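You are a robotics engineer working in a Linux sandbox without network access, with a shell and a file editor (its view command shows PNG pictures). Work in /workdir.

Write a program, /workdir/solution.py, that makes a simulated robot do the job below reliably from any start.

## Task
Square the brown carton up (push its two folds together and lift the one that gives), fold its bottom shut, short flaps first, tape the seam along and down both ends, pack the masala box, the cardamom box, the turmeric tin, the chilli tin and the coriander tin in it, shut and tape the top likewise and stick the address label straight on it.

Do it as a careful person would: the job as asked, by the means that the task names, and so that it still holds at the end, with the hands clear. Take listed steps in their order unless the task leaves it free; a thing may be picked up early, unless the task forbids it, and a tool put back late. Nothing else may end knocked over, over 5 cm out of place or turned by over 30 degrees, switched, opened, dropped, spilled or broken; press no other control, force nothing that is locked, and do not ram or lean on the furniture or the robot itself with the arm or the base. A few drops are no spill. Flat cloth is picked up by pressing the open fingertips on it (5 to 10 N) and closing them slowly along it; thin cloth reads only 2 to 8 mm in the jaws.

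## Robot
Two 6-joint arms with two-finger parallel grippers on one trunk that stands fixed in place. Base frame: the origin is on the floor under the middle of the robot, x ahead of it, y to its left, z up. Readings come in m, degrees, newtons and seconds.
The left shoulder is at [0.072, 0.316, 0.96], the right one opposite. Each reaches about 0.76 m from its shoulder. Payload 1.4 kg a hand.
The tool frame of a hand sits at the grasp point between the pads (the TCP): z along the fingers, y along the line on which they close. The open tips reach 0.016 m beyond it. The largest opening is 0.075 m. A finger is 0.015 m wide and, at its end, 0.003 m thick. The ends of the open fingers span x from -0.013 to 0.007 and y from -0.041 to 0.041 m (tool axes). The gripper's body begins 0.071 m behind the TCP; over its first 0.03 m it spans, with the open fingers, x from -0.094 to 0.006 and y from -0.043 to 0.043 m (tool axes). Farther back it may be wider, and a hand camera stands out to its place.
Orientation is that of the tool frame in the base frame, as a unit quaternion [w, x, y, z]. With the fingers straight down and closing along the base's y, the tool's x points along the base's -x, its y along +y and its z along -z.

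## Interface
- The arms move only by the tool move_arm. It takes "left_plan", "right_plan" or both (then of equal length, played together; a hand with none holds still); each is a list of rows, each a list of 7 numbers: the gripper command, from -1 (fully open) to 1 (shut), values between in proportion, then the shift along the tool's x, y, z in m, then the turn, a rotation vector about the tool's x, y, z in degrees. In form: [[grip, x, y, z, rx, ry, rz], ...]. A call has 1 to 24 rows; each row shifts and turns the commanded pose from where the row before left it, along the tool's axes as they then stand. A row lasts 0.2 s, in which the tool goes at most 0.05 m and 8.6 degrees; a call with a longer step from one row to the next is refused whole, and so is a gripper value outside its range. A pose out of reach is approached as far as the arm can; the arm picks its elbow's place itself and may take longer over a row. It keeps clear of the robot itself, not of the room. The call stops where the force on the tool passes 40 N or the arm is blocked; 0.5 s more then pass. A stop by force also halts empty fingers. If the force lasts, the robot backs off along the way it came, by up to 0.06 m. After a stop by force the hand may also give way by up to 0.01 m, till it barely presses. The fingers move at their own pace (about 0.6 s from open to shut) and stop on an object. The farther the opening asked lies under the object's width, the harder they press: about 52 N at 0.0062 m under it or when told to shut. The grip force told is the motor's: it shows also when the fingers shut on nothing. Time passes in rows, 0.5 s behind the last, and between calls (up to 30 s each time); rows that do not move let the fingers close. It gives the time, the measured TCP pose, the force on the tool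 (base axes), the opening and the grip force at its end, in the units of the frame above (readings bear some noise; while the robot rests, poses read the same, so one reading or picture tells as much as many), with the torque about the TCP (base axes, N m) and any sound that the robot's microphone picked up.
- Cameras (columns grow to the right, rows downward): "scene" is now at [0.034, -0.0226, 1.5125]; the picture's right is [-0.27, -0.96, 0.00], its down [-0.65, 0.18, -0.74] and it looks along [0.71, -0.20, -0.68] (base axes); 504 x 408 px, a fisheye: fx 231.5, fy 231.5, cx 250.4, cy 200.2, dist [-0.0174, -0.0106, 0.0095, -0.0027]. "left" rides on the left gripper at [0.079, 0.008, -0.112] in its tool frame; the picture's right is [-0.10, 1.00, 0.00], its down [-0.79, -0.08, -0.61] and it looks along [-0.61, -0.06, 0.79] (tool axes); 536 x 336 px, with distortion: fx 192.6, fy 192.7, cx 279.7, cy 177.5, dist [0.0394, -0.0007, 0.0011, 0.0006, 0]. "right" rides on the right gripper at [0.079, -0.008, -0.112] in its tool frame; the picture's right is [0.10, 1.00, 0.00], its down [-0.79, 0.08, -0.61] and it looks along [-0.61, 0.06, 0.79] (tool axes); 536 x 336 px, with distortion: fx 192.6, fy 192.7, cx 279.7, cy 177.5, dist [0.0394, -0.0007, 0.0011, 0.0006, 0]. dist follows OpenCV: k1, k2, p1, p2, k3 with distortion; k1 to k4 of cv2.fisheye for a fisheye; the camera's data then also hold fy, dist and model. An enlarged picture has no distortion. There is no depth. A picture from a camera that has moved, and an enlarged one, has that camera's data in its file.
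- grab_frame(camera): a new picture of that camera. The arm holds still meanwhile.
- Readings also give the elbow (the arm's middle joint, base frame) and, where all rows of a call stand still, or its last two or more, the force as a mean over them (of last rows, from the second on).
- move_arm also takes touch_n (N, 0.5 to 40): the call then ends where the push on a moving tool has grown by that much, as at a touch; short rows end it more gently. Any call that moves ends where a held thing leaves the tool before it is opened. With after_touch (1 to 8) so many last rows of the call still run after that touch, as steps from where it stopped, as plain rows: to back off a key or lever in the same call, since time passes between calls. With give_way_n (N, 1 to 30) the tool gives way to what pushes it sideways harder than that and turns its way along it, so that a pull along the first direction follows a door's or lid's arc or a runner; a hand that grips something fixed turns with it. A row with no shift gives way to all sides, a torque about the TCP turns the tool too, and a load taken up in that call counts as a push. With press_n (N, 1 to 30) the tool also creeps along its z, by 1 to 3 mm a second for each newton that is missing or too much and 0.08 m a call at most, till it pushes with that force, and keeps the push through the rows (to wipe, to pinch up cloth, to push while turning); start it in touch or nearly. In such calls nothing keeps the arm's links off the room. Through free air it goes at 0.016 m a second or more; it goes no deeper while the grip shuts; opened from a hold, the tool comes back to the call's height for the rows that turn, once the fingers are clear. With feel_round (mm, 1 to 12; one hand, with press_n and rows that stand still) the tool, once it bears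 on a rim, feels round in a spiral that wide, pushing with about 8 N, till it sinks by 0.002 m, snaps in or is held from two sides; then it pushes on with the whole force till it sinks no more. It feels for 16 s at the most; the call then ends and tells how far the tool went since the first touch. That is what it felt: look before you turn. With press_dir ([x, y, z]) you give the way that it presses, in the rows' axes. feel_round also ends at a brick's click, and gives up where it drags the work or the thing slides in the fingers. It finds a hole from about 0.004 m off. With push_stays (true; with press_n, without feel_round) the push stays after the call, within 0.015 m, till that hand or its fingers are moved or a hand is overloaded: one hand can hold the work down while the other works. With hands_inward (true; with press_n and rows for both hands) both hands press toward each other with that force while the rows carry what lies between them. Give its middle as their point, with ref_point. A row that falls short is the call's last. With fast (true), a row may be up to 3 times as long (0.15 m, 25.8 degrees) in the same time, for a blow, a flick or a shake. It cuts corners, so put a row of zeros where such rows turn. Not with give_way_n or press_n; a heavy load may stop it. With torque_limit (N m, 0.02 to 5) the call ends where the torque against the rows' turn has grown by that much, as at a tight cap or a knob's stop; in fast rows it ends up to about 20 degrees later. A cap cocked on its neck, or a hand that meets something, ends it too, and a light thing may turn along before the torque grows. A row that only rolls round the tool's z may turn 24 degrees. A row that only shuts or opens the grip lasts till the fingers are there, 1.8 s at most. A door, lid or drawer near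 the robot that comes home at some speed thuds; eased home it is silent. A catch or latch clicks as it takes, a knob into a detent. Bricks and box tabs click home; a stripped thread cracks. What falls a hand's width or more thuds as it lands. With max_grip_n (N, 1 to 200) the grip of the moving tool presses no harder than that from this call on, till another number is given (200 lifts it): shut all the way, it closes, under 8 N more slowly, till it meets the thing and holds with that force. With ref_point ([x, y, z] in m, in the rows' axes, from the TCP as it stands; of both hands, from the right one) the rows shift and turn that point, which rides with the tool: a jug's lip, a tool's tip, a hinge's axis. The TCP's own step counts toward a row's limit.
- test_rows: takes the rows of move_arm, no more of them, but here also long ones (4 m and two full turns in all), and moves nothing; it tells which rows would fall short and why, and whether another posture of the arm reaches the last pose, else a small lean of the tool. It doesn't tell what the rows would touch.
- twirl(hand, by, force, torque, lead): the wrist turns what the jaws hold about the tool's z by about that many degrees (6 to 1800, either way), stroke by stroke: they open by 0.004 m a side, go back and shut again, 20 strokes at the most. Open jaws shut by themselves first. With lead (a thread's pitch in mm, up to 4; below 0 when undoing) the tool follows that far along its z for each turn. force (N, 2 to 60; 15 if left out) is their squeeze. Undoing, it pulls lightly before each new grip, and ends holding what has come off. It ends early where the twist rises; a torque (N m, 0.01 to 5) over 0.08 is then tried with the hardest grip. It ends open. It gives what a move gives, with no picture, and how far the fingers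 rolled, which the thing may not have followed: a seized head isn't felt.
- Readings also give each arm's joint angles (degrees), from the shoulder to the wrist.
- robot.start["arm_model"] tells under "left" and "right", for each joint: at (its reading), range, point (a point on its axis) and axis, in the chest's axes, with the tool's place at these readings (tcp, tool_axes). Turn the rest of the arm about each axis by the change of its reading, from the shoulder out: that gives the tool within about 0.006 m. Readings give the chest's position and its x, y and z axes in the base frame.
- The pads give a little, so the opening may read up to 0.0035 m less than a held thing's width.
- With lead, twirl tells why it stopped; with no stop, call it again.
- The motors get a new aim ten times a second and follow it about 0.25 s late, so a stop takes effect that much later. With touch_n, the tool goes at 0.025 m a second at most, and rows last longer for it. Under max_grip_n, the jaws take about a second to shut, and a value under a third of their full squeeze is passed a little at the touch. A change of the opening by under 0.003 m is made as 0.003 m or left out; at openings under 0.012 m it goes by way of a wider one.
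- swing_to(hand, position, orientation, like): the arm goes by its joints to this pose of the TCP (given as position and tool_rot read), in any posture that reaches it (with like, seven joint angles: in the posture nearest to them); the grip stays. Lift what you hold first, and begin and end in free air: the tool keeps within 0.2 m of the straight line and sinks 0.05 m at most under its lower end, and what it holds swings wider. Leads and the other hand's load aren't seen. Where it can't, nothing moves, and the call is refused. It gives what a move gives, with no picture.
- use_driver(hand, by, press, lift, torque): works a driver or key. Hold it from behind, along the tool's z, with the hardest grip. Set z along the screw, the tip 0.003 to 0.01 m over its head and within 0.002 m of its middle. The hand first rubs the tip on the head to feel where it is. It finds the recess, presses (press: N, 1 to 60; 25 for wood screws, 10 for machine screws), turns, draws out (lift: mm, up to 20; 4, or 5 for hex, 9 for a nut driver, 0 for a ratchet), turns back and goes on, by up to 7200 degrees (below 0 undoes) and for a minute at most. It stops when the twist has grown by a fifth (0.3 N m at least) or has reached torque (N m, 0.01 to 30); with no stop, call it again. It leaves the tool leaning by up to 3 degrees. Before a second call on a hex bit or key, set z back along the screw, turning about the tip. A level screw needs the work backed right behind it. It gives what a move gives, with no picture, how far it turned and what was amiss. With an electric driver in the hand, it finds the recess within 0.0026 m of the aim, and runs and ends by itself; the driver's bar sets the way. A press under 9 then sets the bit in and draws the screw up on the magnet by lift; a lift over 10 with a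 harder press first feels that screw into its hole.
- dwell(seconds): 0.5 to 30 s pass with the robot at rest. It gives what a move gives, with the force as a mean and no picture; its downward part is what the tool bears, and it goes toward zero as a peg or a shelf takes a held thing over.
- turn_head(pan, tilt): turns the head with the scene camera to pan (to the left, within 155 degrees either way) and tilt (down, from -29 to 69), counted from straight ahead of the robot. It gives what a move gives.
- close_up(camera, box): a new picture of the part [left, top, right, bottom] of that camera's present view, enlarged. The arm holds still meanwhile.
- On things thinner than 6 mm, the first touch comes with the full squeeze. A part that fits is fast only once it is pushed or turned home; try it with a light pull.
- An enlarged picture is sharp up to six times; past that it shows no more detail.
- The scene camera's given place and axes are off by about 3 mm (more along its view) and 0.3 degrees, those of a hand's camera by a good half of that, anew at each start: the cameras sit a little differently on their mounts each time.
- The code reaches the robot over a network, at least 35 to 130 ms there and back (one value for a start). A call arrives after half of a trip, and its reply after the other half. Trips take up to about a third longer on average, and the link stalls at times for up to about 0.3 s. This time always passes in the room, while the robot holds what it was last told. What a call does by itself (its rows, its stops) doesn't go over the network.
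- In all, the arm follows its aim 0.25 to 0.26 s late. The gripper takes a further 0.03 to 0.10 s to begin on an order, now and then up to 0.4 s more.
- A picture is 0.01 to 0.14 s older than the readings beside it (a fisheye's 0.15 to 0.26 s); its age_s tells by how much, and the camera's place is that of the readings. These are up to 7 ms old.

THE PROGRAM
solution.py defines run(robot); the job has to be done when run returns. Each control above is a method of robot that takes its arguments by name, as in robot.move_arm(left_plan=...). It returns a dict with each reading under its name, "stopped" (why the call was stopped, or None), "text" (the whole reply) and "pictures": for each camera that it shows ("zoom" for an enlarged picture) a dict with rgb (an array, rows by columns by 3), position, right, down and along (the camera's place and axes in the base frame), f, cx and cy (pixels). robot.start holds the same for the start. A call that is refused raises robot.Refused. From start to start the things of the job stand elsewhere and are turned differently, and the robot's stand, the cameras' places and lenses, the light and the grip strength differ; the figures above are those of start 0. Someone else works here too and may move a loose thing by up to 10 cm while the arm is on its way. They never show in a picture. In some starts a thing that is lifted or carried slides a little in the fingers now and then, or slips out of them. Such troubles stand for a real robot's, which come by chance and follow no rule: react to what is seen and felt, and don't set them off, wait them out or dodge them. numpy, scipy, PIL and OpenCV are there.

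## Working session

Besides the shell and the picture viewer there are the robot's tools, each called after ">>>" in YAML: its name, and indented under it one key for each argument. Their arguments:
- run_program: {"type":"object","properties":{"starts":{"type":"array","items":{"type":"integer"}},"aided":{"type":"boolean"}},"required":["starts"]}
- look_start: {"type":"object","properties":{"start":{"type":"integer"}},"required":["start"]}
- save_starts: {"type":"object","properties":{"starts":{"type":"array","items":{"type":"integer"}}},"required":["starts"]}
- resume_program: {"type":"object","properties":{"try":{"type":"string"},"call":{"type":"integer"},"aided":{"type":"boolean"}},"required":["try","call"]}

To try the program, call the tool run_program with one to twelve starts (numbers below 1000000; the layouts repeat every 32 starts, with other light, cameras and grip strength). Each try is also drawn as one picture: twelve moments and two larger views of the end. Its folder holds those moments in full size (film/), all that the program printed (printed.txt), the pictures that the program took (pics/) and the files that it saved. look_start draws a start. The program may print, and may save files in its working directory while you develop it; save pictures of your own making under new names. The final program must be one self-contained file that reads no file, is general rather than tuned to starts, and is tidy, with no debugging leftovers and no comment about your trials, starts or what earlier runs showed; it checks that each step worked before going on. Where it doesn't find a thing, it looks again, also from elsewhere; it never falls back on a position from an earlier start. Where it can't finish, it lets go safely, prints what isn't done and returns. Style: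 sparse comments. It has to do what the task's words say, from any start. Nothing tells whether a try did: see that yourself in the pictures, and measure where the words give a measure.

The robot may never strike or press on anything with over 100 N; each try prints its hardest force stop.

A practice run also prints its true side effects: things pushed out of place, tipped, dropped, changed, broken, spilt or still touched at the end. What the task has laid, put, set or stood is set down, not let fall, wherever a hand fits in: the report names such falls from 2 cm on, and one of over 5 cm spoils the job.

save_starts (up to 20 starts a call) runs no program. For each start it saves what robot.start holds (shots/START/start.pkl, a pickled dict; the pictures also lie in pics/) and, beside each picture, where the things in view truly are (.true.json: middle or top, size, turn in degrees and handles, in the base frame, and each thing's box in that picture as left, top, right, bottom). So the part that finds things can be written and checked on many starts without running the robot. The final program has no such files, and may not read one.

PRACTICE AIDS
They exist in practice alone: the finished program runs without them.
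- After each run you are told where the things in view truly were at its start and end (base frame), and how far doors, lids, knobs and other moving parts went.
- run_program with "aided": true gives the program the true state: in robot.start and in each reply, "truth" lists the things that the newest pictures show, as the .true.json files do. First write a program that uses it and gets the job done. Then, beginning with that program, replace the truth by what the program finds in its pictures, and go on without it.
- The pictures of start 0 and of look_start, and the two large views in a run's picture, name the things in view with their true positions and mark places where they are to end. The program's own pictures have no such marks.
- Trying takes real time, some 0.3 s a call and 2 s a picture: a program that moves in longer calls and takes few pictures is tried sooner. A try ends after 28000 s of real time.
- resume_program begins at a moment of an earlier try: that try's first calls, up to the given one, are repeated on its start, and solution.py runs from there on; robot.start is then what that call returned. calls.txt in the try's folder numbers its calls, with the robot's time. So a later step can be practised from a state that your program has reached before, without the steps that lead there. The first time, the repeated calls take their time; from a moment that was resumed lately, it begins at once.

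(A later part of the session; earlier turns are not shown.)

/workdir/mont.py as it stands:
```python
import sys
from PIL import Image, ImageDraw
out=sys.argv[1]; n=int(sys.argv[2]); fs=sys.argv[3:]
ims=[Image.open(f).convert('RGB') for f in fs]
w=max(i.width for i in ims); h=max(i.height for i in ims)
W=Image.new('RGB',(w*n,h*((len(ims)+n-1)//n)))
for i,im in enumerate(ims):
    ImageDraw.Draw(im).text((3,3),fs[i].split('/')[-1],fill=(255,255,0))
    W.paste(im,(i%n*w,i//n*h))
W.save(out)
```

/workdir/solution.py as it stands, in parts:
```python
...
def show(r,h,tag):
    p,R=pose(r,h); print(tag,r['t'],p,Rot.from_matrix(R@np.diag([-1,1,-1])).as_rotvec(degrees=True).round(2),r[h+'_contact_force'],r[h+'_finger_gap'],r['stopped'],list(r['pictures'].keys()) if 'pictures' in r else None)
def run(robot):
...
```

```bash
cd /workdir/dev; cat > base.py <<'E'
import numpy as np
import cv2
from scipy.spatial.transform import Rotation as Rot
from scipy.optimize import least_squares

TABLE = 0.74
X, Y, Z = np.eye(3)


def vec(*a):
    return np.array(a, float)


def unit(v):
    v = np.asarray(v, float)
    return v / np.linalg.norm(v)


def rot(axis, deg):
    return Rot.from_rotvec(unit(axis) * np.radians(deg)).as_matrix()


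def turn_between(Ra, Rb):
    return Rot.from_matrix(Ra.T @ Rb).as_rotvec(degrees=True)


def tool(z, x):
    """Tool frame with the fingers along z and the camera on the side of x."""
    z = unit(z)
    x = unit(np.asarray(x, float) - z * np.dot(x, z))
    return np.column_stack([x, np.cross(z, x), z])


def down(yaw=0.0):
    return rot(Z, yaw) @ tool(-Z, -X)


def wrap(a, period=360.0):
    return (a + period / 2) % period - period / 2


class Chain:
    def __init__(self, model, chest):
        used = [0, 1, 3, 4, 5, 6]
        self.at = np.radians(np.array(model['at'])[used])
        self.limits = np.radians(np.array(model['range'])[used])
        self.points = np.array(model['point'])[used] + chest
        self.axes = np.array([unit(a) for a in np.array(model['axis'])[used]])
        self.cross = [np.cross(np.eye(3), a) for a in self.axes]
        self.tcp = np.array(model['tcp']) + chest
        self.R = Rot.from_matrix(np.array(model['tool_axes']).T).as_matrix()

    def fk(self, q):
        R, t, P, A = np.eye(3), np.zeros(3), [], []
        for i in range(6):
            P.append(R @ self.points[i] + t)
            A.append(R @ self.axes[i])
            a, K = q[i] - self.at[i], self.cross[i]
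            r = np.eye(3) + np.sin(a) * K + (1 - np.cos(a)) * K @ K
            t = t + R @ (self.points[i] - r @ self.points[i])
            R = R @ r
        return R @ self.tcp + t, R @ self.R, np.array(P), np.array(A)

    def ik(self, p, R, q, steps=40):
        """Joint angles nearest to q, and their margin to the limits in degrees (below 0: out of reach)."""
        q = np.array(q, float)
        for _ in range(steps):
            pc, Rc, P, A = self.fk(q)
            e = np.r_[p - pc, 0.2 * Rot.from_matrix(R @ Rc.T).as_rotvec()]
            if np.linalg.norm(e) < 2e-4:
                return q, np.degrees(np.minimum(q - self.limits[:, 0], self.limits[:, 1] - q).min())
            J = np.vstack([np.cross(A, pc - P).T, 0.2 * A.T])
            d = J.T @ np.linalg.solve(J @ J.T + 1e-4 * np.eye(6), e)
            q = q + d * min(1.0, 0.4 / np.abs(d).max())
        return q, -99.0


class Arm:
    def __init__(self, name, start):
        self.name = name
        self.side = 1 if name == 'left' else -1
        self.chain = Chain(start['arm_model'][name], np.array(start['chest position']))
        self.read(start)
        self.resync()
        self.grip = -1.0 if self.gap > 0.07 else 1.0

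    def read(self, r):
        n = self.name
        w, x, y, z = r[n + '_tool_rot']
        self.p = np.array(r[n + '_position'])
        self.R = Rot.from_quat([x, y, z, w]).as_matrix()
        self.q = np.radians(np.array(r[n + '_joint angles'])[[0, 1, 3, 4, 5, 6]])
        self.force = np.array(r.get(n + '_mean force', r[n + '_contact_force']))
        self.torque = np.array(r[n + '_wrist_torque'])
        self.gap = r[n + '_finger_gap']
        self.squeeze = r[n + '_gripper_force']

    def resync(self):
        self.cp, self.cR = self.p.copy(), self.R.copy()


def opening(gap):
    return float(np.clip(1 - 2 * gap / 0.075, -1, 1))


class Body:
    def __init__(self, robot):
        self.robot = robot
        self.L, self.R = Arm('left', robot.start), Arm('right', robot.start)
        self.last = robot.start

    def take(self, r):
        if 'left_position' in r:
            self.L.read(r)
            self.R.read(r)
            self.last = r
        return r

    def move(self, paths, step=0.035, turn=7.5, rest=0, **options):
        """Plays waypoints (position, orientation, grip) of one or both arms, in step with each other."""
        rows = {a: [] for a in paths}
        now = {a: (a.cp, a.cR, a.grip) for a in paths}
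        for k in range(max(len(w) for w in paths.values())):
            goal = {}
            for a, way in paths.items():
                w = list(way[min(k, len(way) - 1)]) + [None, None]
                goal[a] = tuple(now[a][i] if w[i] is None else w[i] for i in range(3))
            n = max(1, *(int(np.ceil(max(np.linalg.norm(goal[a][0] - now[a][0]) / step,
                                         np.linalg.norm(turn_between(now[a][1], goal[a][1])) / turn) - 1e-6))
                         for a in paths))
            for a in paths:
                (p0, R0, _), (p1, R1, g) = now[a], goal[a]
                d = turn_between(R0, R1) / n
                for i in range(n):
                    Ri = R0 @ Rot.from_rotvec(d * i, degrees=True).as_matrix()
                    rows[a].append([float(v) for v in (g, *(Ri.T @ (p1 - p0) / n), *d)])
            now = goal
        for a in paths:
            rows[a] += [[float(now[a][2])] + [0.0] * 6] * rest
        total = len(next(iter(rows.values())))
        size = int(np.ceil(total / np.ceil(total / 24)))
        for i in range(0, total, size):
            r = self.take(self.robot.move_arm(**{a.name + '_plan': rows[a][i:i + size] for a in paths}, **options))
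            if r['stopped']:
                for a in paths:
                    a.resync()
                    a.grip = rows[a][i][0]
                return r['stopped']
        for a in paths:
            a.cp, a.cR, a.grip = np.array(now[a][0]), np.array(now[a][1]), now[a][2]
        return None

    def go(self, arm, p=None, R=None, grip=None, **options):
        return self.move({arm: [(p, R, grip)]}, **options)

    def arc(self, arm, p, R, n=10):
        """Waypoints to a pose along a straight line in the joints."""
        q0, _ = arm.chain.ik(arm.cp, arm.cR, arm.q)
        q1, _ = solve(arm, p, R)
        return [arm.chain.fk(q0 + (q1 - q0) * i / n)[:2] for i in range(1, n)] + [(p, R)]

    def head(self, pan, tilt):
        self.take(self.robot.turn_head(pan=pan, tilt=tilt))

    def frame(self, camera):
        return View(self.robot.grab_frame(camera=camera)['pictures'][camera])


def solve(arm, p, R):
    heading = -arm.side * np.arctan2(p[1] - 0.3 * arm.side, p[0] - 0.06)
    best = (None, -1e9)
    for j4, j6 in ((30, 0), (30, 80), (30, -80), (-20, 0)):
        q, m = arm.chain.ik(p, R, np.r_[heading, np.radians([35, 80, j4, 90, j6])])
        if m > best[1]:
            best = (q, m)
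        if m > 0:
            break
    return best


class View:
    def __init__(self, pic):
        self.rgb = np.asarray(pic['rgb'])
        self.o = np.array(pic['position'], float)
        self.R = Rot.from_matrix(np.column_stack([pic['right'], pic['down'], pic['along']])).as_matrix()
        self.K = np.array([[pic['f'], 0, pic['cx']], [0, pic.get('fy', pic['f']), pic['cy']], [0, 0, 1.0]])
        self.fisheye = pic.get('model') == 'fisheye'
        self.dist = np.array(pic.get('dist', np.zeros(5)), float)

    def project(self, points):
        c = (np.asarray(points, float) - self.o) @ self.R
        flat = c.reshape(-1, 3)
        k = self.dist
        if self.fisheye:
            r = np.hypot(flat[:, 0], flat[:, 1]) + 1e-12
            t = np.arctan2(r, flat[:, 2])
            s = t * (1 + k[0] * t ** 2 + k[1] * t ** 4 + k[2] * t ** 6 + k[3] * t ** 8) / r
            u, v = flat[:, 0] * s, flat[:, 1] * s
        else:
            x, y = (flat[:, :2] / np.maximum(flat[:, 2:], 1e-3)).T
            r2 = np.minimum(x * x + y * y, 9.0)
            s = 1 + k[0] * r2 + k[1] * r2 ** 2
            u = x * s + 2 * k[2] * x * y + k[3] * (r2 + 2 * x * x)
            v = y * s + k[2] * (r2 + 2 * y * y) + 2 * k[3] * x * y
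        uv = np.stack([u * self.K[0, 0] + self.K[0, 2], v * self.K[1, 1] + self.K[1, 2]], -1)
        return uv.reshape(c.shape[:-1] + (2,))

    def rays(self, uv):
        uv = np.asarray(uv, float)
        undo = cv2.fisheye.undistortPoints if self.fisheye else cv2.undistortPoints
        n = undo(uv.reshape(-1, 1, 2), self.K, self.dist).reshape(-1, 2)
        return (np.c_[n, np.ones(len(n))] @ self.R.T).reshape(uv.shape[:-1] + (3,))

    def on_plane(self, uv, z):
        d = self.rays(uv)
        return self.o + d * (z - self.o[2]) / d[..., 2:]
E
cat > dbg.py <<'E'

# ---- development helpers ----
from PIL import Image
import pickle, time
np.set_printoptions(precision=4, suppress=True, linewidth=200)
NPIC = [0]
def save(v, name):
    NPIC[0] += 1
    Image.fromarray(v.rgb if hasattr(v, 'rgb') else v).save('p%02d_%s.png' % (NPIC[0], name))
    if hasattr(v, 'rgb'):
        pickle.dump(v.__dict__, open('p%02d_%s.pkl' % (NPIC[0], name), 'wb'))
def zoomat(b, p, half, name, cam='scene', view=None):
    v = view or getattr(b, 'sceneview', None) if cam == 'scene' else view
    if v is None:
        v = b.frame(cam)
        if cam == 'scene': b.sceneview = v
    u = v.project(p)
    h, w = v.rgb.shape[:2]
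    u = np.clip(u, half, [w - half, h - half])
    r = b.robot.close_up(camera=cam, box=[float(u[0] - half), float(u[1] - half), float(u[0] + half), float(u[1] + half)])
    b.truth = r.get('truth')
    z = View(r['pictures']['zoom']); save(z, name); return z
def st(b, tag, *arms):
    for a in arms or (b.L, b.R):
        print(tag, a.name[0], 't', b.last['t'], 'p', a.p, 'e', (1000 * (a.p - a.cp)).round(1), turn_between(a.cR, a.R).round(1), 'F', a.force, 'gap', a.gap, a.squeeze, b.last['stopped'] or '', b.last.get('sound', '') or '')
def tr(b, *keys, truth=None):
    T = truth or b.last.get('truth') or []
    out = []
    for t in T:
        n = t['name'].replace('brown carton ', '')
        if 'now' in t and (not keys or 'now' in keys):
            out.append('%s=%.0f' % (''.join(w[0] for w in n.split()), t['now']))
        elif any(k == t['name'] for k in keys):
            out.append('%s %s yaw %s tilt %s' % (n, t.get('centre', t.get('top')), t.get('yaw'), t.get('tilt')))
    print('   truth:', '; '.join(sorted(out)))
def thing(b, name):
    for t in b.last.get('truth') or []:
        if t['name'] == name: return t
E
cat > mk.sh <<'E'
#!/bin/bash
cd /workdir/dev; cat base.py dbg.py "$@" > /workdir/solution.py; python3 -m py_compile /workdir/solution.py
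E
chmod +x mk.sh
cat > off.py <<'E'
import sys; sys.path.insert(0,'/workdir/dev')
from base import *
import pickle
np.set_printoptions(precision=3, suppress=True, linewidth=200)
S=pickle.load(open('/workdir/shots/4/start.pkl','rb'))
L,R=Arm('left',S),Arm('right',S)
def loadview(f):
    v=View.__new__(View); v.__dict__.update(pickle.load(open(f,'rb'))); return v
def chk(a,p,Rm,tag=''):
    q,m=solve(a,np.array(p,float),Rm); print(tag,a.name,np.array(p),np.degrees(q).round(0),round(m,1)); return m
E
cat > e2.py <<'E'
def campose(arm, eye, target, x):
    # tool pose for which the hand camera sits at eye and looks (a bit above centre) at target
    d = unit(np.array(target) - eye)
    Rc = tool(d, x)
    Rt = Rc @ rot(Y, 15)
    return np.array(eye) - Rt @ vec(0.079, 0.008 * arm.side, -0.112), Rt
def run(robot):
    b = Body(robot); R = b.R
    b.head(-25, 55)
    zoomat(b, vec(0.50, -0.28, 0.77), 32, 'gunz')
    zoomat(b, vec(0.42, -0.28, 0.77), 32, 'gunz')
    T = vec(0.51, -0.28, 0.77)
    for eye, x in [((0.5, -0.28, 1.0), -X), ((0.47, -0.12, 0.93), -Z-X*0.5), ((0.5, -0.10, 0.86), -Z), ((0.5,-0.1,0.95),-Z), ((0.5, -0.43, 0.95), -Z), ((0.27, -0.2, 0.88), -Z)]:
        p, Rt = campose(R, vec(*eye), T, x)
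        q, m = solve(R, p, Rt)
        print(eye, p, np.degrees(q), m)
        if m < 0: continue
        b.go(R, R.cp + 0.04 * Z)
        print(b.move({R: b.arc(R, p + 0.04 * Z, Rt) + [(p, Rt)]}))
        st(b, 'look', R)
        v = b.frame('right'); save(v, 'r')
        zoomat(b, T, 90, 'rz', 'right', v)
E
python3 - <<'E'
from off import *
exec(open('e2.py').read())
T = vec(0.51, -0.28, 0.77)
for eye, x in [((0.5, -0.28, 1.0), -X), ((0.47, -0.12, 0.93), -Z-X*0.5), ((0.5, -0.10, 0.86), -Z), ((0.5,-0.1,0.95),-Z), ((0.5, -0.43, 0.95), -Z), ((0.27, -0.2, 0.88), -Z),((0.5,-0.1,0.88),-X),((0.5,-0.12,0.9),-X),((0.5,-0.44,0.92),-X),((0.6,-0.28,0.98),-X)]:
    p,Rt=campose(R,vec(*eye),T,x); chk(R,p,Rt,str(eye)); chk(L,*campose(L,vec(*eye),T,x))
E
```

```text
(0.5, -0.28, 1.0) right [ 0.553 -0.272  0.874] [  3.  85.  -8. 107.  89.   3.] -99.0
 left [ 0.553 -0.288  0.874] [46. 68. 34. 59. 82. 50.] -99.0
(0.47, -0.12, 0.93) right [ 0.529 -0.227  0.867] [ 16.  69.  25.  95. 122.  66.] -99.0
 left [ 0.517 -0.235  0.872] [44. 68. 34. 40. 68.  6.] -99.0
(0.5, -0.1, 0.86) right [ 0.516 -0.236  0.845] [ 19.  61.  50.  87. 136. 114.] 1.3
 left [ 0.5   -0.236  0.845] [ 46.  72.  34.  28.  61. -28.] -99.0
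(0.5, -0.1, 0.95) right [ 0.515 -0.224  0.893] [ 15.  51.  52.  84. 119. 104.] 3.7
 left [ 0.499 -0.225  0.893] [ 48.  65.  34.  47.  72. -33.] -99.0
(0.5, -0.43, 0.95) right [ 0.5   -0.311  0.882] [ -5.  40.  72.  69.  65. -92.] 19.3
 left [ 0.516 -0.312  0.882] [ 55.  86.  -5.  96. 111. 133.] -99.0
(0.27, -0.2, 0.88) right [ 0.402 -0.236  0.872] [ 22.  -0. 144.  -7. 120.  28.] 31.1
 left [ 0.397 -0.251  0.872] [ 65.  73.  25.  42. 125.  33.] 22.7
(0.5, -0.1, 0.88) right [ 0.553 -0.204  0.807] [ 22.  99.  -8. 115. 137.  35.] -99.0
 left [ 0.553 -0.212  0.821] [34. 81. 34. 19. 40. 55.] -99.0
(0.5, -0.12, 0.9) right [ 0.553 -0.213  0.814] [ 20.  95.  -1. 115. 131.  35.] -99.0
 left [ 0.553 -0.223  0.827] [36. 79. 34. 27. 46. 53.] -99.0
(0.5, -0.44, 0.92) right [ 0.553 -0.342  0.839] [-16.  93.  -8. 110.  49. -23.] -99.0
 left [ 0.553 -0.353  0.828] [ 55.  72.  34.  72. 113.  49.] -99.0
(0.6, -0.28, 0.98) right [ 0.593 -0.272  0.843] [ 2. 70. 36. 92. 88.  3.] -99.0
 left [ 0.593 -0.288  0.843] [41. 72. 34. 65. 68. 47.] -99.0
```

```bash
cd /workdir/dev; python3 - <<'E'
from off import *
for pitch in [-20,-10,0,15,30,45,60,90]:
    print('pitch',pitch)
    for z in [0.76,0.85,0.92,1.0,1.08,1.16]:
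        ok=[]
        for r in np.arange(0.06,0.8,0.02):
            q,m=solve(R,vec(0.06+r,-0.3,z),rot(Y,-pitch)@down())
            if m>1: ok.append(r)
        print('   z',z,('%.2f..%.2f'%(min(ok),max(ok))) if ok else None,end='')
    print()
E
```

```text
pitch -20
   z 0.76 0.06..0.40   z 0.85 0.06..0.36   z 0.92 0.06..0.30   z 1.0 None   z 1.08 None   z 1.16 None
pitch -10
   z 0.76 0.06..0.44   z 0.85 0.06..0.42   z 0.92 0.06..0.36   z 1.0 None   z 1.08 None   z 1.16 None
pitch 0
   z 0.76 0.06..0.48   z 0.85 0.06..0.46   z 0.92 0.06..0.42   z 1.0 0.10..0.34   z 1.08 None   z 1.16 None
pitch 15
   z 0.76 0.12..0.54   z 0.85 0.06..0.52   z 0.92 0.06..0.50   z 1.0 0.08..0.46   z 1.08 0.20..0.34   z 1.16 None
pitch 30
   z 0.76 0.20..0.60   z 0.85 0.08..0.60   z 0.92 0.06..0.58   z 1.0 0.06..0.54   z 1.08 0.12..0.48   z 1.16 None
pitch 45
   z 0.76 0.26..0.66   z 0.85 0.14..0.66   z 0.92 0.10..0.64   z 1.0 0.06..0.60   z 1.08 0.08..0.56   z 1.16 0.12..0.48
pitch 60
   z 0.76 0.32..0.72   z 0.85 0.30..0.72   z 0.92 0.18..0.70   z 1.0 0.12..0.68   z 1.08 0.06..0.64   z 1.16 0.06..0.56
pitch 90
   z 0.76 0.60..0.74   z 0.85 0.54..0.76   z 0.92 0.44..0.76   z 1.0 0.30..0.76   z 1.08 0.20..0.74   z 1.16 0.12..0.70
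```

```bash
cd /workdir/dev; cat > e2.py <<'E'
def campose(arm, eye, target, x, tilt=15):
    d = unit(np.array(target) - eye)
    Rc = tool(d, x)
    Rt = Rc @ rot(Y, tilt)
    return np.array(eye) - Rt @ vec(0.079, 0.008 * arm.side, -0.112), Rt
T = vec(0.51, -0.28, 0.77)
LOOKS=[((0.5, -0.28, 1.0), -X,40), ((0.5, -0.10, 0.86), -Z,15), ((0.5,-0.1,0.95),-Z,15), ((0.56,-0.12,0.84),-Z,35), ((0.5, -0.43, 0.95), -Z,15), ((0.5, -0.45, 0.88), -Z,25),((0.27, -0.2, 0.86), -Z,15)]
def run(robot):
    b = Body(robot); R = b.R
    b.head(-25, 55)
    zoomat(b, vec(0.52, -0.28, 0.77), 26, 'gunz')
    zoomat(b, vec(0.44, -0.28, 0.77), 26, 'gunz')
    for eye, x, tilt in LOOKS:
        p, Rt = campose(R, vec(*eye), T, x, tilt)
        q, m = solve(R, p, Rt)
        print(eye, p, np.degrees(q), m)
        if m < 0: continue
        b.go(R, R.cp + 0.04 * Z)
        print(b.move({R: b.arc(R, p + 0.04 * Z, Rt) + [(p, Rt)]}))
        st(b, 'look', R)
        v = b.frame('right'); save(v, 'r')
        zoomat(b, T, 100, 'rz', 'right', v)
E
python3 - <<'E'
from off import *
exec(open('e2.py').read())
for eye, x,t in LOOKS:
    p,Rt=campose(R,vec(*eye),T,x,t); chk(R,p,Rt,str(eye)); chk(R,p+0.04*Z,Rt)
E
./mk.sh e2.py
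```

```text
(0.5, -0.28, 1.0) right [ 0.494 -0.272  0.863] [  3.  91.  -4. 126.  88.   2.] -99.0
 right [ 0.494 -0.272  0.903] [  3.  87.  -4. 130.  88.   2.] -99.0
(0.5, -0.1, 0.86) right [ 0.516 -0.236  0.845] [ 19.  61.  50.  87. 136. 114.] 1.3
 right [ 0.516 -0.236  0.885] [ 19.  60.  43.  95. 136. 114.] -7.0
(0.5, -0.1, 0.95) right [ 0.515 -0.224  0.893] [ 15.  51.  52.  84. 119. 104.] 3.7
 right [ 0.515 -0.224  0.933] [ 15.  53.  39.  95. 119. 104.] -6.9
(0.56, -0.12, 0.84) right [ 0.53  -0.243  0.788] [ 12.  70.  40.  87. 118. 124.] -6.0
 right [ 0.53  -0.243  0.828] [ 12.  69.  33.  95. 118. 124.] -7.4
(0.5, -0.43, 0.95) right [ 0.5   -0.311  0.882] [ -5.  40.  72.  69.  65. -92.] 19.3
 right [ 0.5   -0.311  0.922] [ -5.  40.  64.  77.  65. -92.] 10.7
(0.5, -0.45, 0.88) right [ 0.499 -0.323  0.827] [-10.  46.  77.  62.  58. -97.] 20.6
 right [ 0.499 -0.323  0.867] [-10.  43.  72.  69.  58. -97.] 18.7
(0.27, -0.2, 0.86) right [ 0.403 -0.236  0.861] [ 23.   2. 148. -17. 123.  26.] 26.7
 right [ 0.403 -0.236  0.901] [ 23.  -6. 144.  -5. 123.  26.] 31.4
```

>>> run_program:
  starts: [4]
  aided: true

```text
start 4: the program ran to its end; ended at 26 s after 25 calls; force stops 0; side effects: none; picture: runs/006_start4/film.png
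truly, at the start (base frame, m): brown carton middle [0.415, 0.075, 0.742], turned -90.0 degrees; masala box middle [0.519, 0.409, 0.758], turned 13.0 degrees; brown carton inside top [0.37, 0.075, 0.818], turned -90.0 degrees; cardamom box middle [0.475, 0.239, 0.758], turned 13.0 degrees; turmeric tin middle [0.418, 0.329, 0.76], turned 102.0 degrees; chilli tin middle [0.416, 0.47, 0.76], turned 54.0 degrees; coriander tin middle [0.642, 0.329, 0.76], turned -43.0 degrees; address label middle [0.405, -0.43, 0.815], turned -90.0 degrees; label feeder middle [0.431, -0.43, 0.777], turned -90.0 degrees; red tape gun middle [0.438, -0.281, 0.769], turned 2.0 degrees; brown carton left bottom flap middle [0.33, 0.11, 0.748], turned to 0.0 degrees (shut 90.0, open 0.0); brown carton left wall middle [0.415, 0.11, 0.748], turned to 2.0 degrees (shut 90.0, open 0.0); brown carton front bottom flap middle [0.326, 0.075, 0.742], turned to 0.0 degrees (shut 90.0, open 0.0); brown carton left top flap middle [0.5, 0.11, 0.748], turned to 0.0 degrees (shut 90.0, open 0.0); brown carton front top flap middle [0.504, 0.075, 0.742], turned to 0.0 degrees (shut 90.0, open 0.0); brown carton right bottom flap middle [0.33, -0.11, 0.744], turned to -0.0 degrees (shut 90.0, open 0.0)
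truly, at the end (base frame, m): brown carton middle [0.415, 0.075, 0.742], turned -90.0 degrees; masala box middle [0.519, 0.409, 0.758], turned 13.0 degrees; brown carton inside top [0.37, 0.075, 0.818], turned -90.0 degrees; cardamom box middle [0.475, 0.239, 0.758], turned 13.0 degrees; turmeric tin middle [0.418, 0.329, 0.76], turned 102.0 degrees; chilli tin middle [0.416, 0.47, 0.76], turned 54.0 degrees; coriander tin middle [0.642, 0.329, 0.76], turned -43.0 degrees; address label middle [0.405, -0.43, 0.815], turned -90.0 degrees; red tape gun middle [0.438, -0.281, 0.769], turned 2.0 degrees; label feeder middle [0.431, -0.43, 0.777], turned -90.0 degrees; brown carton back bottom flap middle [0.326, -0.075, 0.751], turned to 0.0 degrees (shut 90.0, open 0.0); brown carton back wall middle [0.415, -0.075, 0.751], turned to 178.0 degrees (shut 90.0, open 0.0); brown carton left bottom flap middle [0.33, 0.11, 0.748], turned to 0.0 degrees (shut 90.0, open 0.0); brown carton back top flap middle [0.504, -0.075, 0.751], turned to 0.0 degrees (shut 90.0, open 0.0); brown carton left wall middle [0.415, 0.11, 0.748], turned to 2.0 degrees (shut 90.0, open 0.0); brown carton front bottom flap middle [0.326, 0.075, 0.742], turned to 0.0 degrees (shut 90.0, open 0.0)
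truly, parts that move: brown carton left bottom flap turns from 90 (shut) to 0 (open) degrees: 0 at the start, 0 to 0 on the way, 0 at the end; brown carton left wall turns from 90 (shut) to 0 (open) degrees: 2 at the start, 2 to 2 on the way, 2 at the end; brown carton front bottom flap turns from 90 (shut) to 0 (open) degrees: 0 at the start, 0 to 0 on the way, 0 at the end; brown carton left top flap turns from 90 (shut) to 0 (open) degrees: 0 at the start, 0 to 0 on the way, 0 at the end; brown carton front top flap turns from 90 (shut) to 0 (open) degrees: 0 at the start, 0 to 0 on the way, 0 at the end; brown carton right bottom flap turns from 90 (shut) to 0 (open) degrees: -0 at the start, -0 to -0 on the way, -0 at the end; brown carton right wall turns from 90 (shut) to 0 (open) degrees: 2 at the start, 2 to 2 on the way, 2 at the end; brown carton right top flap turns from 90 (shut) to 0 (open) degrees: -0 at the start, -0 to -0 on the way, -0 at the end
(0.5, -0.28, 1.0) [ 0.4945 -0.272   0.8631] [  2.7543  90.8127  -3.8367 126.1908  88.2008   2.3759] -99.0
(0.5, -0.1, 0.86) [ 0.5155 -0.2356  0.8449] [ 19.4973  60.5411  50.352   86.7076 135.9239 113.8236] 1.2923933187143446
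None
look r t 5.9 p [ 0.3925 -0.3331  0.9775] e [-123.   -97.5  132.6] [ -5.8  31.1 -51. ] F [-3.7  0.  -0.9] gap 0.075 0.1  
(0.5, -0.1, 0.95) [ 0.5149 -0.2238  0.8926] [ 14.9866  50.9497  51.5255  84.2809 119.3506 103.5781] 3.7190958997151626
None
look r t 8.0 p [ 0.3947 -0.3337  0.9776] e [-120.2 -109.9   85. ] [  2.4  13.6 -50.1] F [-5.2 -0.6 -1.5] gap 0.075 0.0  
(0.56, -0.12, 0.84) [ 0.5299 -0.2433  0.7876] [ 12.3136  70.0749  40.0103  87.3021 117.6911 123.9851] -5.9851462514473015
(0.5, -0.43, 0.95) [ 0.4999 -0.311   0.8816] [ -5.3469  40.4208  71.5817  68.7108  65.1406 -91.6858] 19.289205050198525
None
look r t 14.1 p [ 0.3889 -0.4078  0.951 ] e [-111.   -96.8   69.4] [20.1 21.5 35.2] F [1.6 1.4 1. ] gap 0.075 0.1  
(0.5, -0.45, 0.88) [ 0.4994 -0.3233  0.8272] [ -9.6859  45.5897  76.5805  61.7915  58.076  -97.4494] 20.550634691335283
None
look r t 18.7 p [ 0.3769 -0.4342  0.9021] e [-122.5 -110.9   74.9] [24.  21.6 32.6] F [-0.1 -0.3  0.4] gap 0.075 0.1  
(0.27, -0.2, 0.86) [ 0.4025 -0.2357  0.8615] [ 22.8338   1.5989 148.3361 -17.402  122.8911  26.4801] 26.663922189477177
None
look r t 25.3 p [ 0.3626 -0.3023  0.8892] e [-39.9 -66.6  27.7] [43.9 -8.6  6.8] F [-0.8 -0.1  1.5] gap 0.075 0.1
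```

```bash
cd /workdir/runs/006_start4; cat calls.txt | head -30; python3 /workdir/mont.py /tmp/a.png 3 p01*.png p02*.png p04*.png p06*.png p08*png p10*.png p12*png p11*png p09*png
```

```text
1 1.5 s turn_head
2 1.6 s grab_frame
3 1.8 s close_up
4 2.1 s close_up
5 3.3 s move_arm
6 5.9 s move_arm
7 6.0 s grab_frame
8 6.2 s close_up
9 7.2 s move_arm
10 8.0 s move_arm
11 8.2 s grab_frame
12 8.4 s close_up
13 9.4 s move_arm
14 10.2 s move_arm
15 14.1 s move_arm
16 14.2 s grab_frame
17 14.4 s close_up
18 15.7 s move_arm
19 18.7 s move_arm
20 18.9 s grab_frame
21 19.1 s close_up
22 20.2 s move_arm
23 25.3 s move_arm
24 25.4 s grab_frame
25 25.7 s close_up
```

View /tmp/a.png

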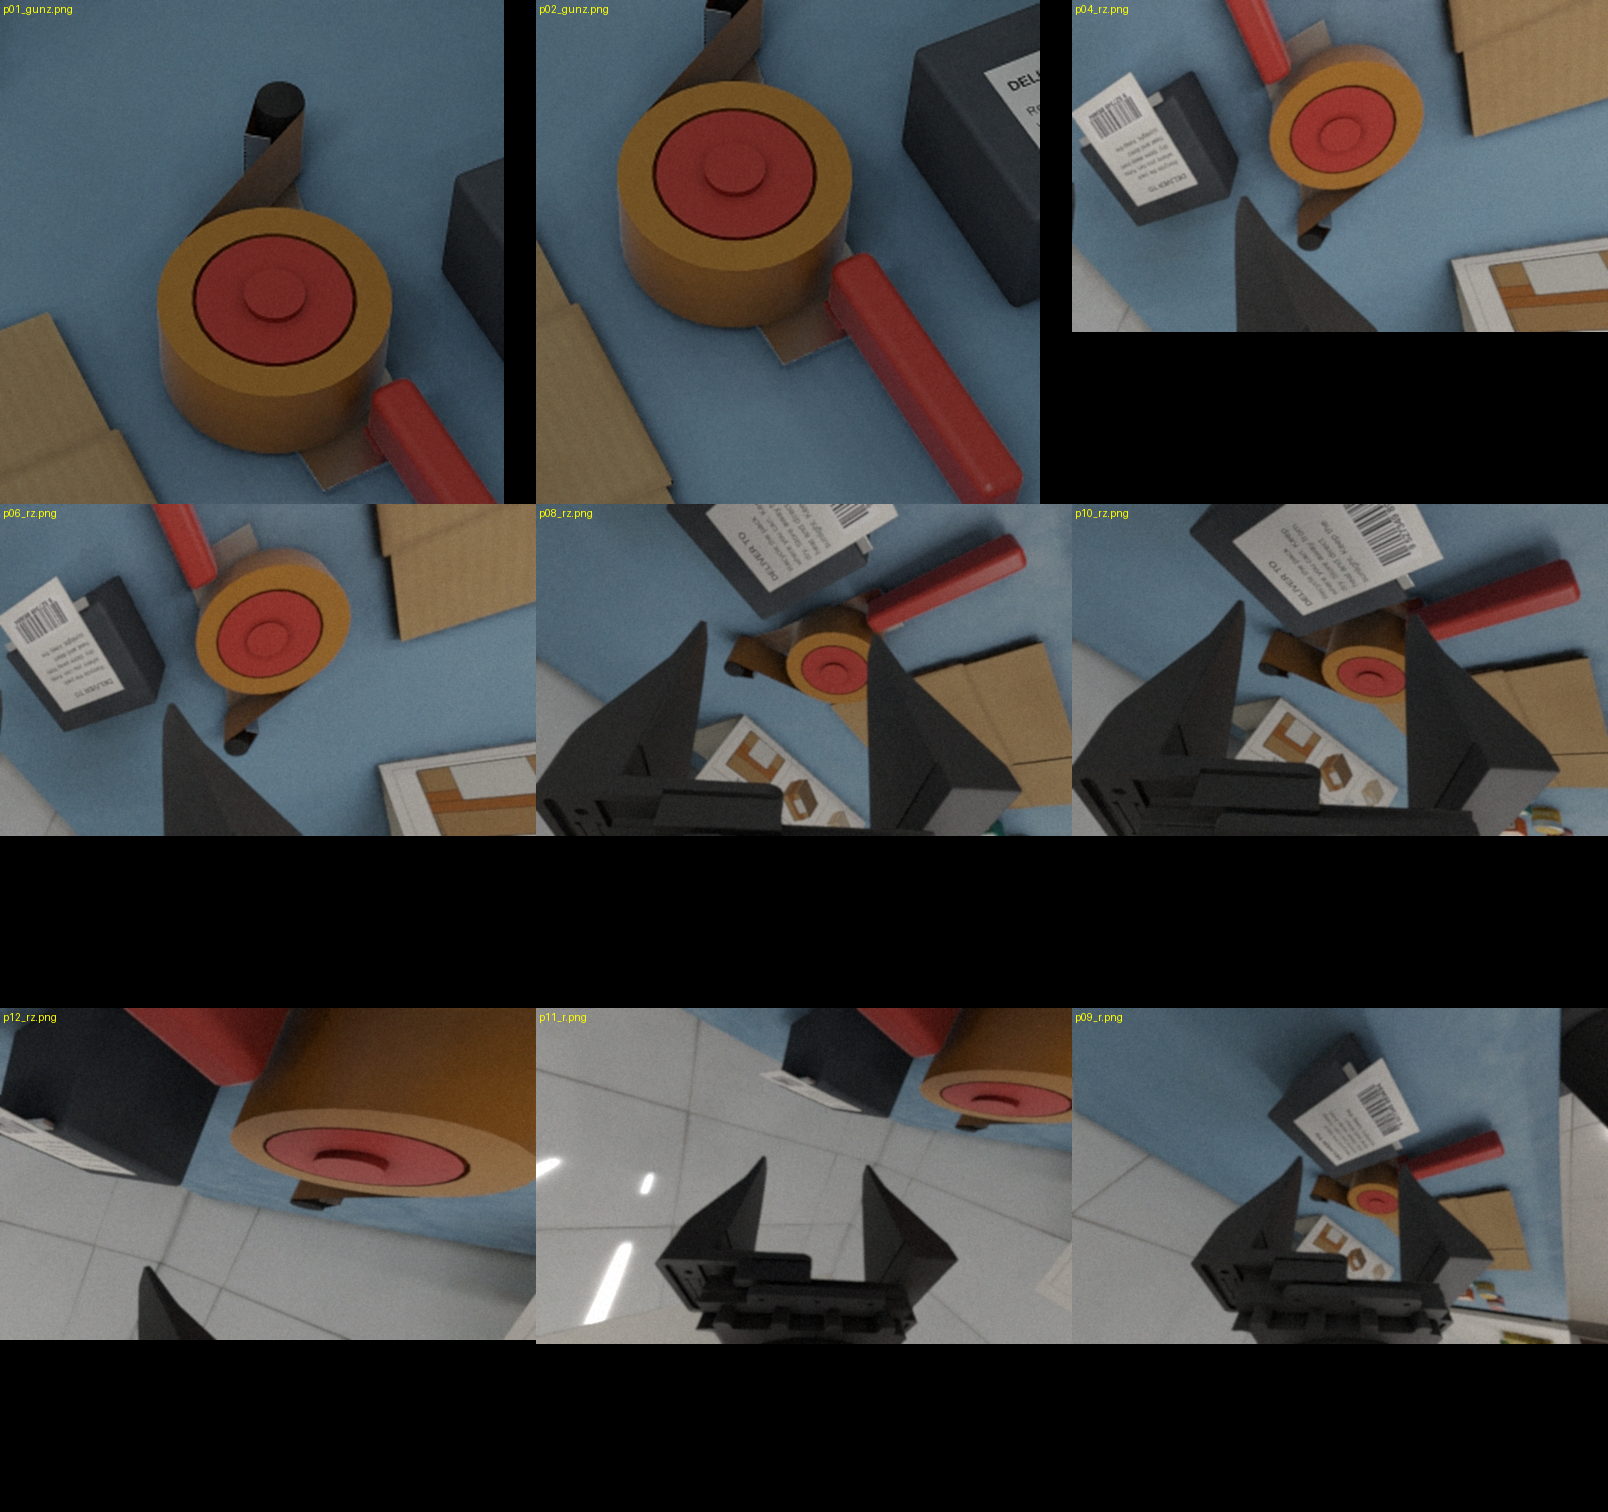

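```bash
cd /workdir/dev; cat > calib0.py <<'E'
from off import *
import json, itertools
def corners(t):
    s=np.array(t['size'])/2
    if 'tin' in t['name']:
        pass
    c=np.array(list(itertools.product([-1,1],repeat=3)))*s
    return c@rot(Z,t['yaw']).T+t['centre']
for n in range(0,32):
    S=pickle.load(open(f'/workdir/shots/{n}/start.pkl','rb'))
    for h in ['scene','left','right']:
        v=View(S['pictures'][h]); o0,R0=v.o.copy(),v.R.copy()
        T=[t for t in json.load(open(f'/workdir/shots/{n}/pics/000_{h}.true.json'))['things'] if 'box' in t and 'size' in t and 'centre' in t and 0<t['box'][0] and t['box'][2]<530 and 'gun' not in t['name']]
        if len(T)<3: continue
        def res(x):
            v.o=o0+x[:3]; v.R=Rot.from_rotvec(x[3:]).as_matrix()@R0
            r=[]
            for t in T:
                u=v.project(corners(t)); r+=list(np.r_[u.min(0),u.max(0)]-t['box'])
            return np.r_[r,x[:3]*30]
        e0=np.abs(res(np.zeros(6))).mean()
        f=least_squares(res,np.zeros(6),loss='soft_l1')
        if h=='scene':
            if n<4: print(n,h,len(T),round(e0,1),round(np.abs(f.fun).mean(),2),(f.x[:3]*1000).round(0),np.degrees(f.x[3:]).round(1))
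            continue
        tcp=np.array(S[h+'_position']); d=o0+f.x[:3]+Rot.from_rotvec(f.x[3:]).apply(tcp-o0)-tcp
        print(n,h,len(T),round(e0,1),round(np.abs(f.fun).mean(),2),'cam',(f.x[:3]*1000).round(0),np.degrees(f.x[3:]).round(1),'tcp',(d*1000).round(0),'j1',S[h+'_joint angles'][0])
E
python3 calib0.py
```

```text
0 scene 7 1.5 1.31 [ 3.  5. -3.] [ 0.2 -0.1 -0.2]
0 left 4 15.3 2.79 cam [ 1.  7. 10.] [-2.1  2.1 -7. ] tcp [-4. -6.  8.] j1 -52.7
0 right 3 3.9 1.68 cam [14.  1. 34.] [-1.4  5.2  1.2] tcp [ 3. -0. 27.] j1 -17.3
1 scene 5 1.0 1.02 [-3. -4. 19.] [-0.5  0.3  0.3]
1 left 6 10.7 5.41 cam [11. 98.  5.] [-15.4   3.2  -4.6] tcp [ 3. 62.  7.] j1 -19.7
1 right 3 9.6 1.46 cam [  2. -50.  90.] [-6.   4.8  2.4] tcp [ -8. -59.  83.] j1 51.7
2 scene 5 1.4 1.08 [ 4. -8. 18.] [0.3 0.6 0.2]
2 left 5 5.1 1.8 cam [-17. -19.  24.] [ 1.3 -0.3 -0.7] tcp [-16. -17.  24.] j1 -57.9
2 right 4 14.4 1.92 cam [ -4. -22.  13.] [ 2.  -3.1  3.6] tcp [  2. -13.  18.] j1 49.0
3 scene 5 1.3 1.05 [11. -5. 42.] [-0.7  2.   0. ]
3 left 6 4.7 1.85 cam [-0. 61.  4.] [-8.8 -0.2  1. ] tcp [ 0. 46.  6.] j1 -20.3
3 right 5 3.8 2.47 cam [ 13. -32.  33.] [-2.   1.4  2.8] tcp [ 10. -32.  31.] j1 48.8
4 left 6 7.9 3.14 cam [-5. 23. 49.] [-6.6  0.1  4.8] tcp [-5. 17. 50.] j1 4.1
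5 left 5 11.1 2.97 cam [ 5. 20. 46.] [-8.   0.8  1.7] tcp [ 4.  6. 48.] j1 10.3
5 right 3 2.1 1.13 cam [10. -1. 14.] [ 1.3  3.4 -0.2] tcp [ 3.  1. 10.] j1 -21.2
6 left 6 14.9 7.39 cam [ 61.  94. -26.] [-12.    6.6  -5.3] tcp [ 45.  63. -30.] j1 -42.0
6 right 5 5.1 2.46 cam [ -6. -14.  29.] [-1.4 -0.1  2.3] tcp [ -6. -13.  29.] j1 32.2
7 left 6 8.1 6.04 cam [ 7. 42. 28.] [-6.5  3.3 -0.1] tcp [ 1. 29. 26.] j1 0.9
7 right 4 6.7 3.57 cam [-7. -7.  8.] [-0.8  2.1  0.2] tcp [-11.  -9.   5.] j1 46.8
8 left 6 12.8 5.76 cam [78. 76. 62.] [-5.2 15.2  2.3] tcp [46. 68. 46.] j1 -46.8
8 right 3 2.7 1.53 cam [ 34. -19.  25.] [3.1 6.2 0.6] tcp [ 21. -12.  17.] j1 -22.6
9 left 5 13.9 8.01 cam [ 42. 123.  32.] [-20.2  10.6   3.1] tcp [23. 86. 29.] j1 -3.0
9 right 3 4.4 3.48 cam [ -9. -55. -33.] [ 5.3 -3.9  3.4] tcp [ -3. -40. -26.] j1 48.0
10 left 4 4.7 1.42 cam [-30. -29.  70.] [ 8.7 -1.5 -1.2] tcp [-28. -13.  72.] j1 -50.1
10 right 4 6.7 2.81 cam [-34.   5.  25.] [-4.  -2.1 -3.2] tcp [-29.  -7.  28.] j1 44.1
11 left 6 4.3 3.15 cam [58. 58. 36.] [-10.1  10.7   0.2] tcp [36. 37. 27.] j1 16.1
11 right 3 4.1 0.92 cam [-10.  21.  14.] [-1.2 -0.6  0.1] tcp [-8. 19. 14.] j1 -23.7
12 left 5 3.3 1.79 cam [ 1.  8. 14.] [-1.5 -0.3 -0.2] tcp [ 2.  5. 15.] j1 24.1
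12 right 5 4.5 2.34 cam [-2. -1. -0.] [-0.3 -1.9  1.6] tcp [1. 0. 2.] j1 44.9
13 left 5 11.6 4.09 cam [-0. 35. 98.] [0.6 6.9 5.4] tcp [-14.  43.  89.] j1 -51.6
13 right 4 4.6 1.45 cam [ 3.  0. 17.] [1.2 1.9 0.9] tcp [-1.  4. 15.] j1 -18.3
14 left 5 9.8 3.11 cam [21. 11. 20.] [-5.1  4.8  0.1] tcp [11.  1. 15.] j1 -55.2
15 left 6 10.0 4.46 cam [41. 90. 40.] [-4.1 10.  -1. ] tcp [20. 80. 29.] j1 -52.3
15 right 3 6.5 1.26 cam [-1. 29. 52.] [-2.6  6.1 -3.5] tcp [-14.  19.  44.] j1 -17.7
16 left 6 8.1 4.04 cam [14. 53. 28.] [-5.9  5.2 -6.8] tcp [ 1. 32. 24.] j1 10.9
16 right 4 4.4 2.36 cam [ -1. -49.   0.] [3.8 0.4 2.4] tcp [ -2. -38.   1.] j1 44.7
17 left 6 4.9 2.12 cam [48. 34. 56.] [-4.5 10.1 -1.7] tcp [27. 22. 45.] j1 13.4
18 left 6 4.2 3.08 cam [43. 32. 51.] [-5.1  6.7  0.3] tcp [30. 22. 44.] j1 1.5
18 right 4 18.8 1.19 cam [ 28. -28.  13.] [-4.2  5.4  3.5] tcp [ 16. -32.   5.] j1 47.1
19 left 6 5.4 2.11 cam [27. 21. 52.] [-6.3  8.1  4.4] tcp [11. 14. 43.] j1 0.4
20 left 5 7.6 3.07 cam [37. 55. 62.] [-2.7  9.5 -2.8] tcp [16. 47. 51.] j1 -52.5
20 right 3 4.8 1.1 cam [ 2. -4. 33.] [1.3 1.8 1.5] tcp [-2.  1. 31.] j1 -17.7
21 left 6 7.6 3.96 cam [  8. -17.   6.] [0.4 1.8 5.2] tcp [  5. -10.   4.] j1 -19.4
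21 right 3 8.2 3.38 cam [-18.  36.  50.] [-10.7  -2.5   2.7] tcp [-13.  19.  54.] j1 53.1
22 left 4 3.4 2.03 cam [21. 34. 22.] [-2.9  4.1 -0.6] tcp [13. 28. 17.] j1 -55.7
22 right 5 9.9 2.35 cam [  9. -16.  -2.] [-1.9  0.5  5.1] tcp [  7. -13.  -3.] j1 47.1
23 left 6 7.3 3.02 cam [49. 37. 58.] [-4.9 11.1  0.3] tcp [26. 27. 46.] j1 8.9
24 left 6 6.9 3.66 cam [29. 66. 26.] [-11.4   6.6  -2.7] tcp [15. 39. 22.] j1 -1.8
25 left 5 5.9 3.85 cam [24. 41. 50.] [-3.6  5.8 -0.6] tcp [12. 32. 43.] j1 -44.6
25 right 3 5.0 1.19 cam [ 4. 10. 54.] [-1.2  4.6 -3.3] tcp [-5.  3. 48.] j1 -22.4
26 left 6 8.3 4.8 cam [-6. 56. 40.] [-5.8  2.  -5.2] tcp [-12.  37.  39.] j1 16.7
26 right 3 3.8 0.87 cam [22.  4. 18.] [ 0.6  6.1 -0.3] tcp [10.  5. 11.] j1 -21.8
27 left 4 6.4 2.87 cam [ 1. 25. 23.] [-3.2  2.8 -1.9] tcp [-5. 16. 20.] j1 -60.6
28 left 6 6.5 3.71 cam [57. 14. 59.] [-5.3 11.4  3.5] tcp [34.  7. 47.] j1 -0.2
28 right 3 3.4 1.4 cam [18. -3. 19.] [ 2.   6.  -1.5] tcp [ 6. -0. 12.] j1 -16.5
29 left 6 15.8 8.94 cam [21. 47. 36.] [-11.3   7.9   2.3] tcp [ 6. 27. 30.] j1 -13.7
29 right 3 9.7 2.07 cam [ 22. -18.   3.] [-1.2  3.5  2. ] tcp [ 14. -18.  -2.] j1 52.2
30 left 5 9.5 4.26 cam [29. 22. 49.] [-6.1  8.1  5.8] tcp [13. 17. 40.] j1 11.6
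30 right 3 5.2 2.73 cam [-34. -29. -24.] [ 0.3 -5.5  1.2] tcp [-24. -27. -16.] j1 35.7
31 left 3 4.1 1.96 cam [ 3. 48. 34.] [-2.8  3.7 -1.9] tcp [-5. 40. 30.] j1 -50.6
31 right 4 7.0 2.79 cam [-22. -27. -23.] [ 4.8 -2.8  0.7] tcp [-17. -17. -17.] j1 49.2
```

```bash
cd /workdir/dev; cat >> dbg.py <<'E'
_take = Body.take
_KNOWN = ('stopped', 'text', 't', 'truth', 'pictures', 'chest', 'head pan', '_position', '_tool_rot', '_contact_force', '_mean force', '_wrist_torque', '_finger_gap', '_gripper_force', '_joint angles', '_elbow', 'joints allow')
NCALL = [0]
def _logtake(self, r):
    for k in r:
        if k != 't' and not any(s in k for s in _KNOWN if s != 't'):
            print('   [t=%s] %s: %s' % (r.get('t'), k, r[k]))
    if r.get('stopped'): print('   [t=%s] STOP %s' % (r.get('t'), r['stopped']))
    return _take(self, r)
Body.take = _logtake
E
cat > e3.py <<'E'
def run(robot):
    b = Body(robot); L, R = b.L, b.R
    b.head(0, 58)
    RL = rot(X, -25) @ rot(Y, -10) @ down(); RR = rot(X, 35) @ rot(Y, -10) @ down()
    b.move({L: [(vec(0.415, 0.20, 0.85), RL, 1), (vec(0.415, 0.20, 0.775),)], R: [(vec(0.415, -0.205, 0.86), RR, 1), (vec(0.415, -0.205, 0.775),)]})
    st(b, 'above')
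    for a in (L, R):
        b.go(a, a.cp - 0.04 * Z, touch_n=5, step=0.004); st(b, 'touch', a)
        b.go(a, a.cp, rest=1); st(b, 'after', a)
    v = b.frame('scene'); b.sceneview = v
    zoomat(b, L.p, 25, 'L'); zoomat(b, R.p, 25, 'R')
    b.move({L: [(L.cp - 0.006 * Y+0.001*Z,)], R: [(R.cp + 0.012 * Y+0.001*Z,)]}, step=0.004); st(b, 'in'); tr(b, 'now', 'brown carton')
    p0 = R.cp.copy()
    for k, ang in enumerate([10, 20, 35, 50, 70, 90]):
        a = np.radians(ang)
        b.go(R, p0 + vec(0, 0.15 * (1 - np.cos(a)) + 0.004, 0.145 * np.sin(a)), step=0.01); st(b, 'arc%d' % ang); 
        zoomat(b, vec(0.4, 0, 0.8), 70, 'arc'); tr(b, 'now', 'brown carton', truth=b.truth)
    b.go(R, R.cp + vec(0, -0.1, 0.03), step=0.01)
    for i in range(2):
        b.take(robot.dwell(seconds=3))
        zoomat(b, vec(0.4, 0, 0.8), 70, 'free'); tr(b, 'now', 'brown carton', truth=b.truth)
E
python3 - <<'E'
from off import *
RL = rot(X, -25) @ rot(Y, -10) @ down(); RR = rot(X, 35) @ rot(Y, -10) @ down()
print(RL,RR)
chk(L,(0.415,0.2,0.75),RL);chk(L,(0.415,0.2,0.85),RL);chk(R,(0.415,-0.2,0.75),RR);chk(R,(0.415,-0.04,0.9),RR);chk(R,(0.415,-0.14,0.93),RR)
E
./mk.sh e3.py
```

```text
[[-0.985  0.     0.174]
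 [-0.073  0.906 -0.416]
 [-0.157 -0.423 -0.893]] [[-0.985  0.     0.174]
 [ 0.1    0.819  0.565]
 [-0.142  0.574 -0.807]]
 left [0.415 0.2   0.75 ] [  4.  39. 113.  15.  66.   9.] 62.0
 left [0.415 0.2   0.85 ] [  4.  25. 107.  35.  66.   9.] 53.4
 right [ 0.415 -0.2    0.75 ] [  0.  41. 113.  13.  56.   7.] 53.7
 right [ 0.415 -0.04   0.9  ] [24. 26. 99. 30. 63. 33.] 58.2
 right [ 0.415 -0.14   0.93 ] [  9.  20. 100.  42.  58.  18.] 45.6
```

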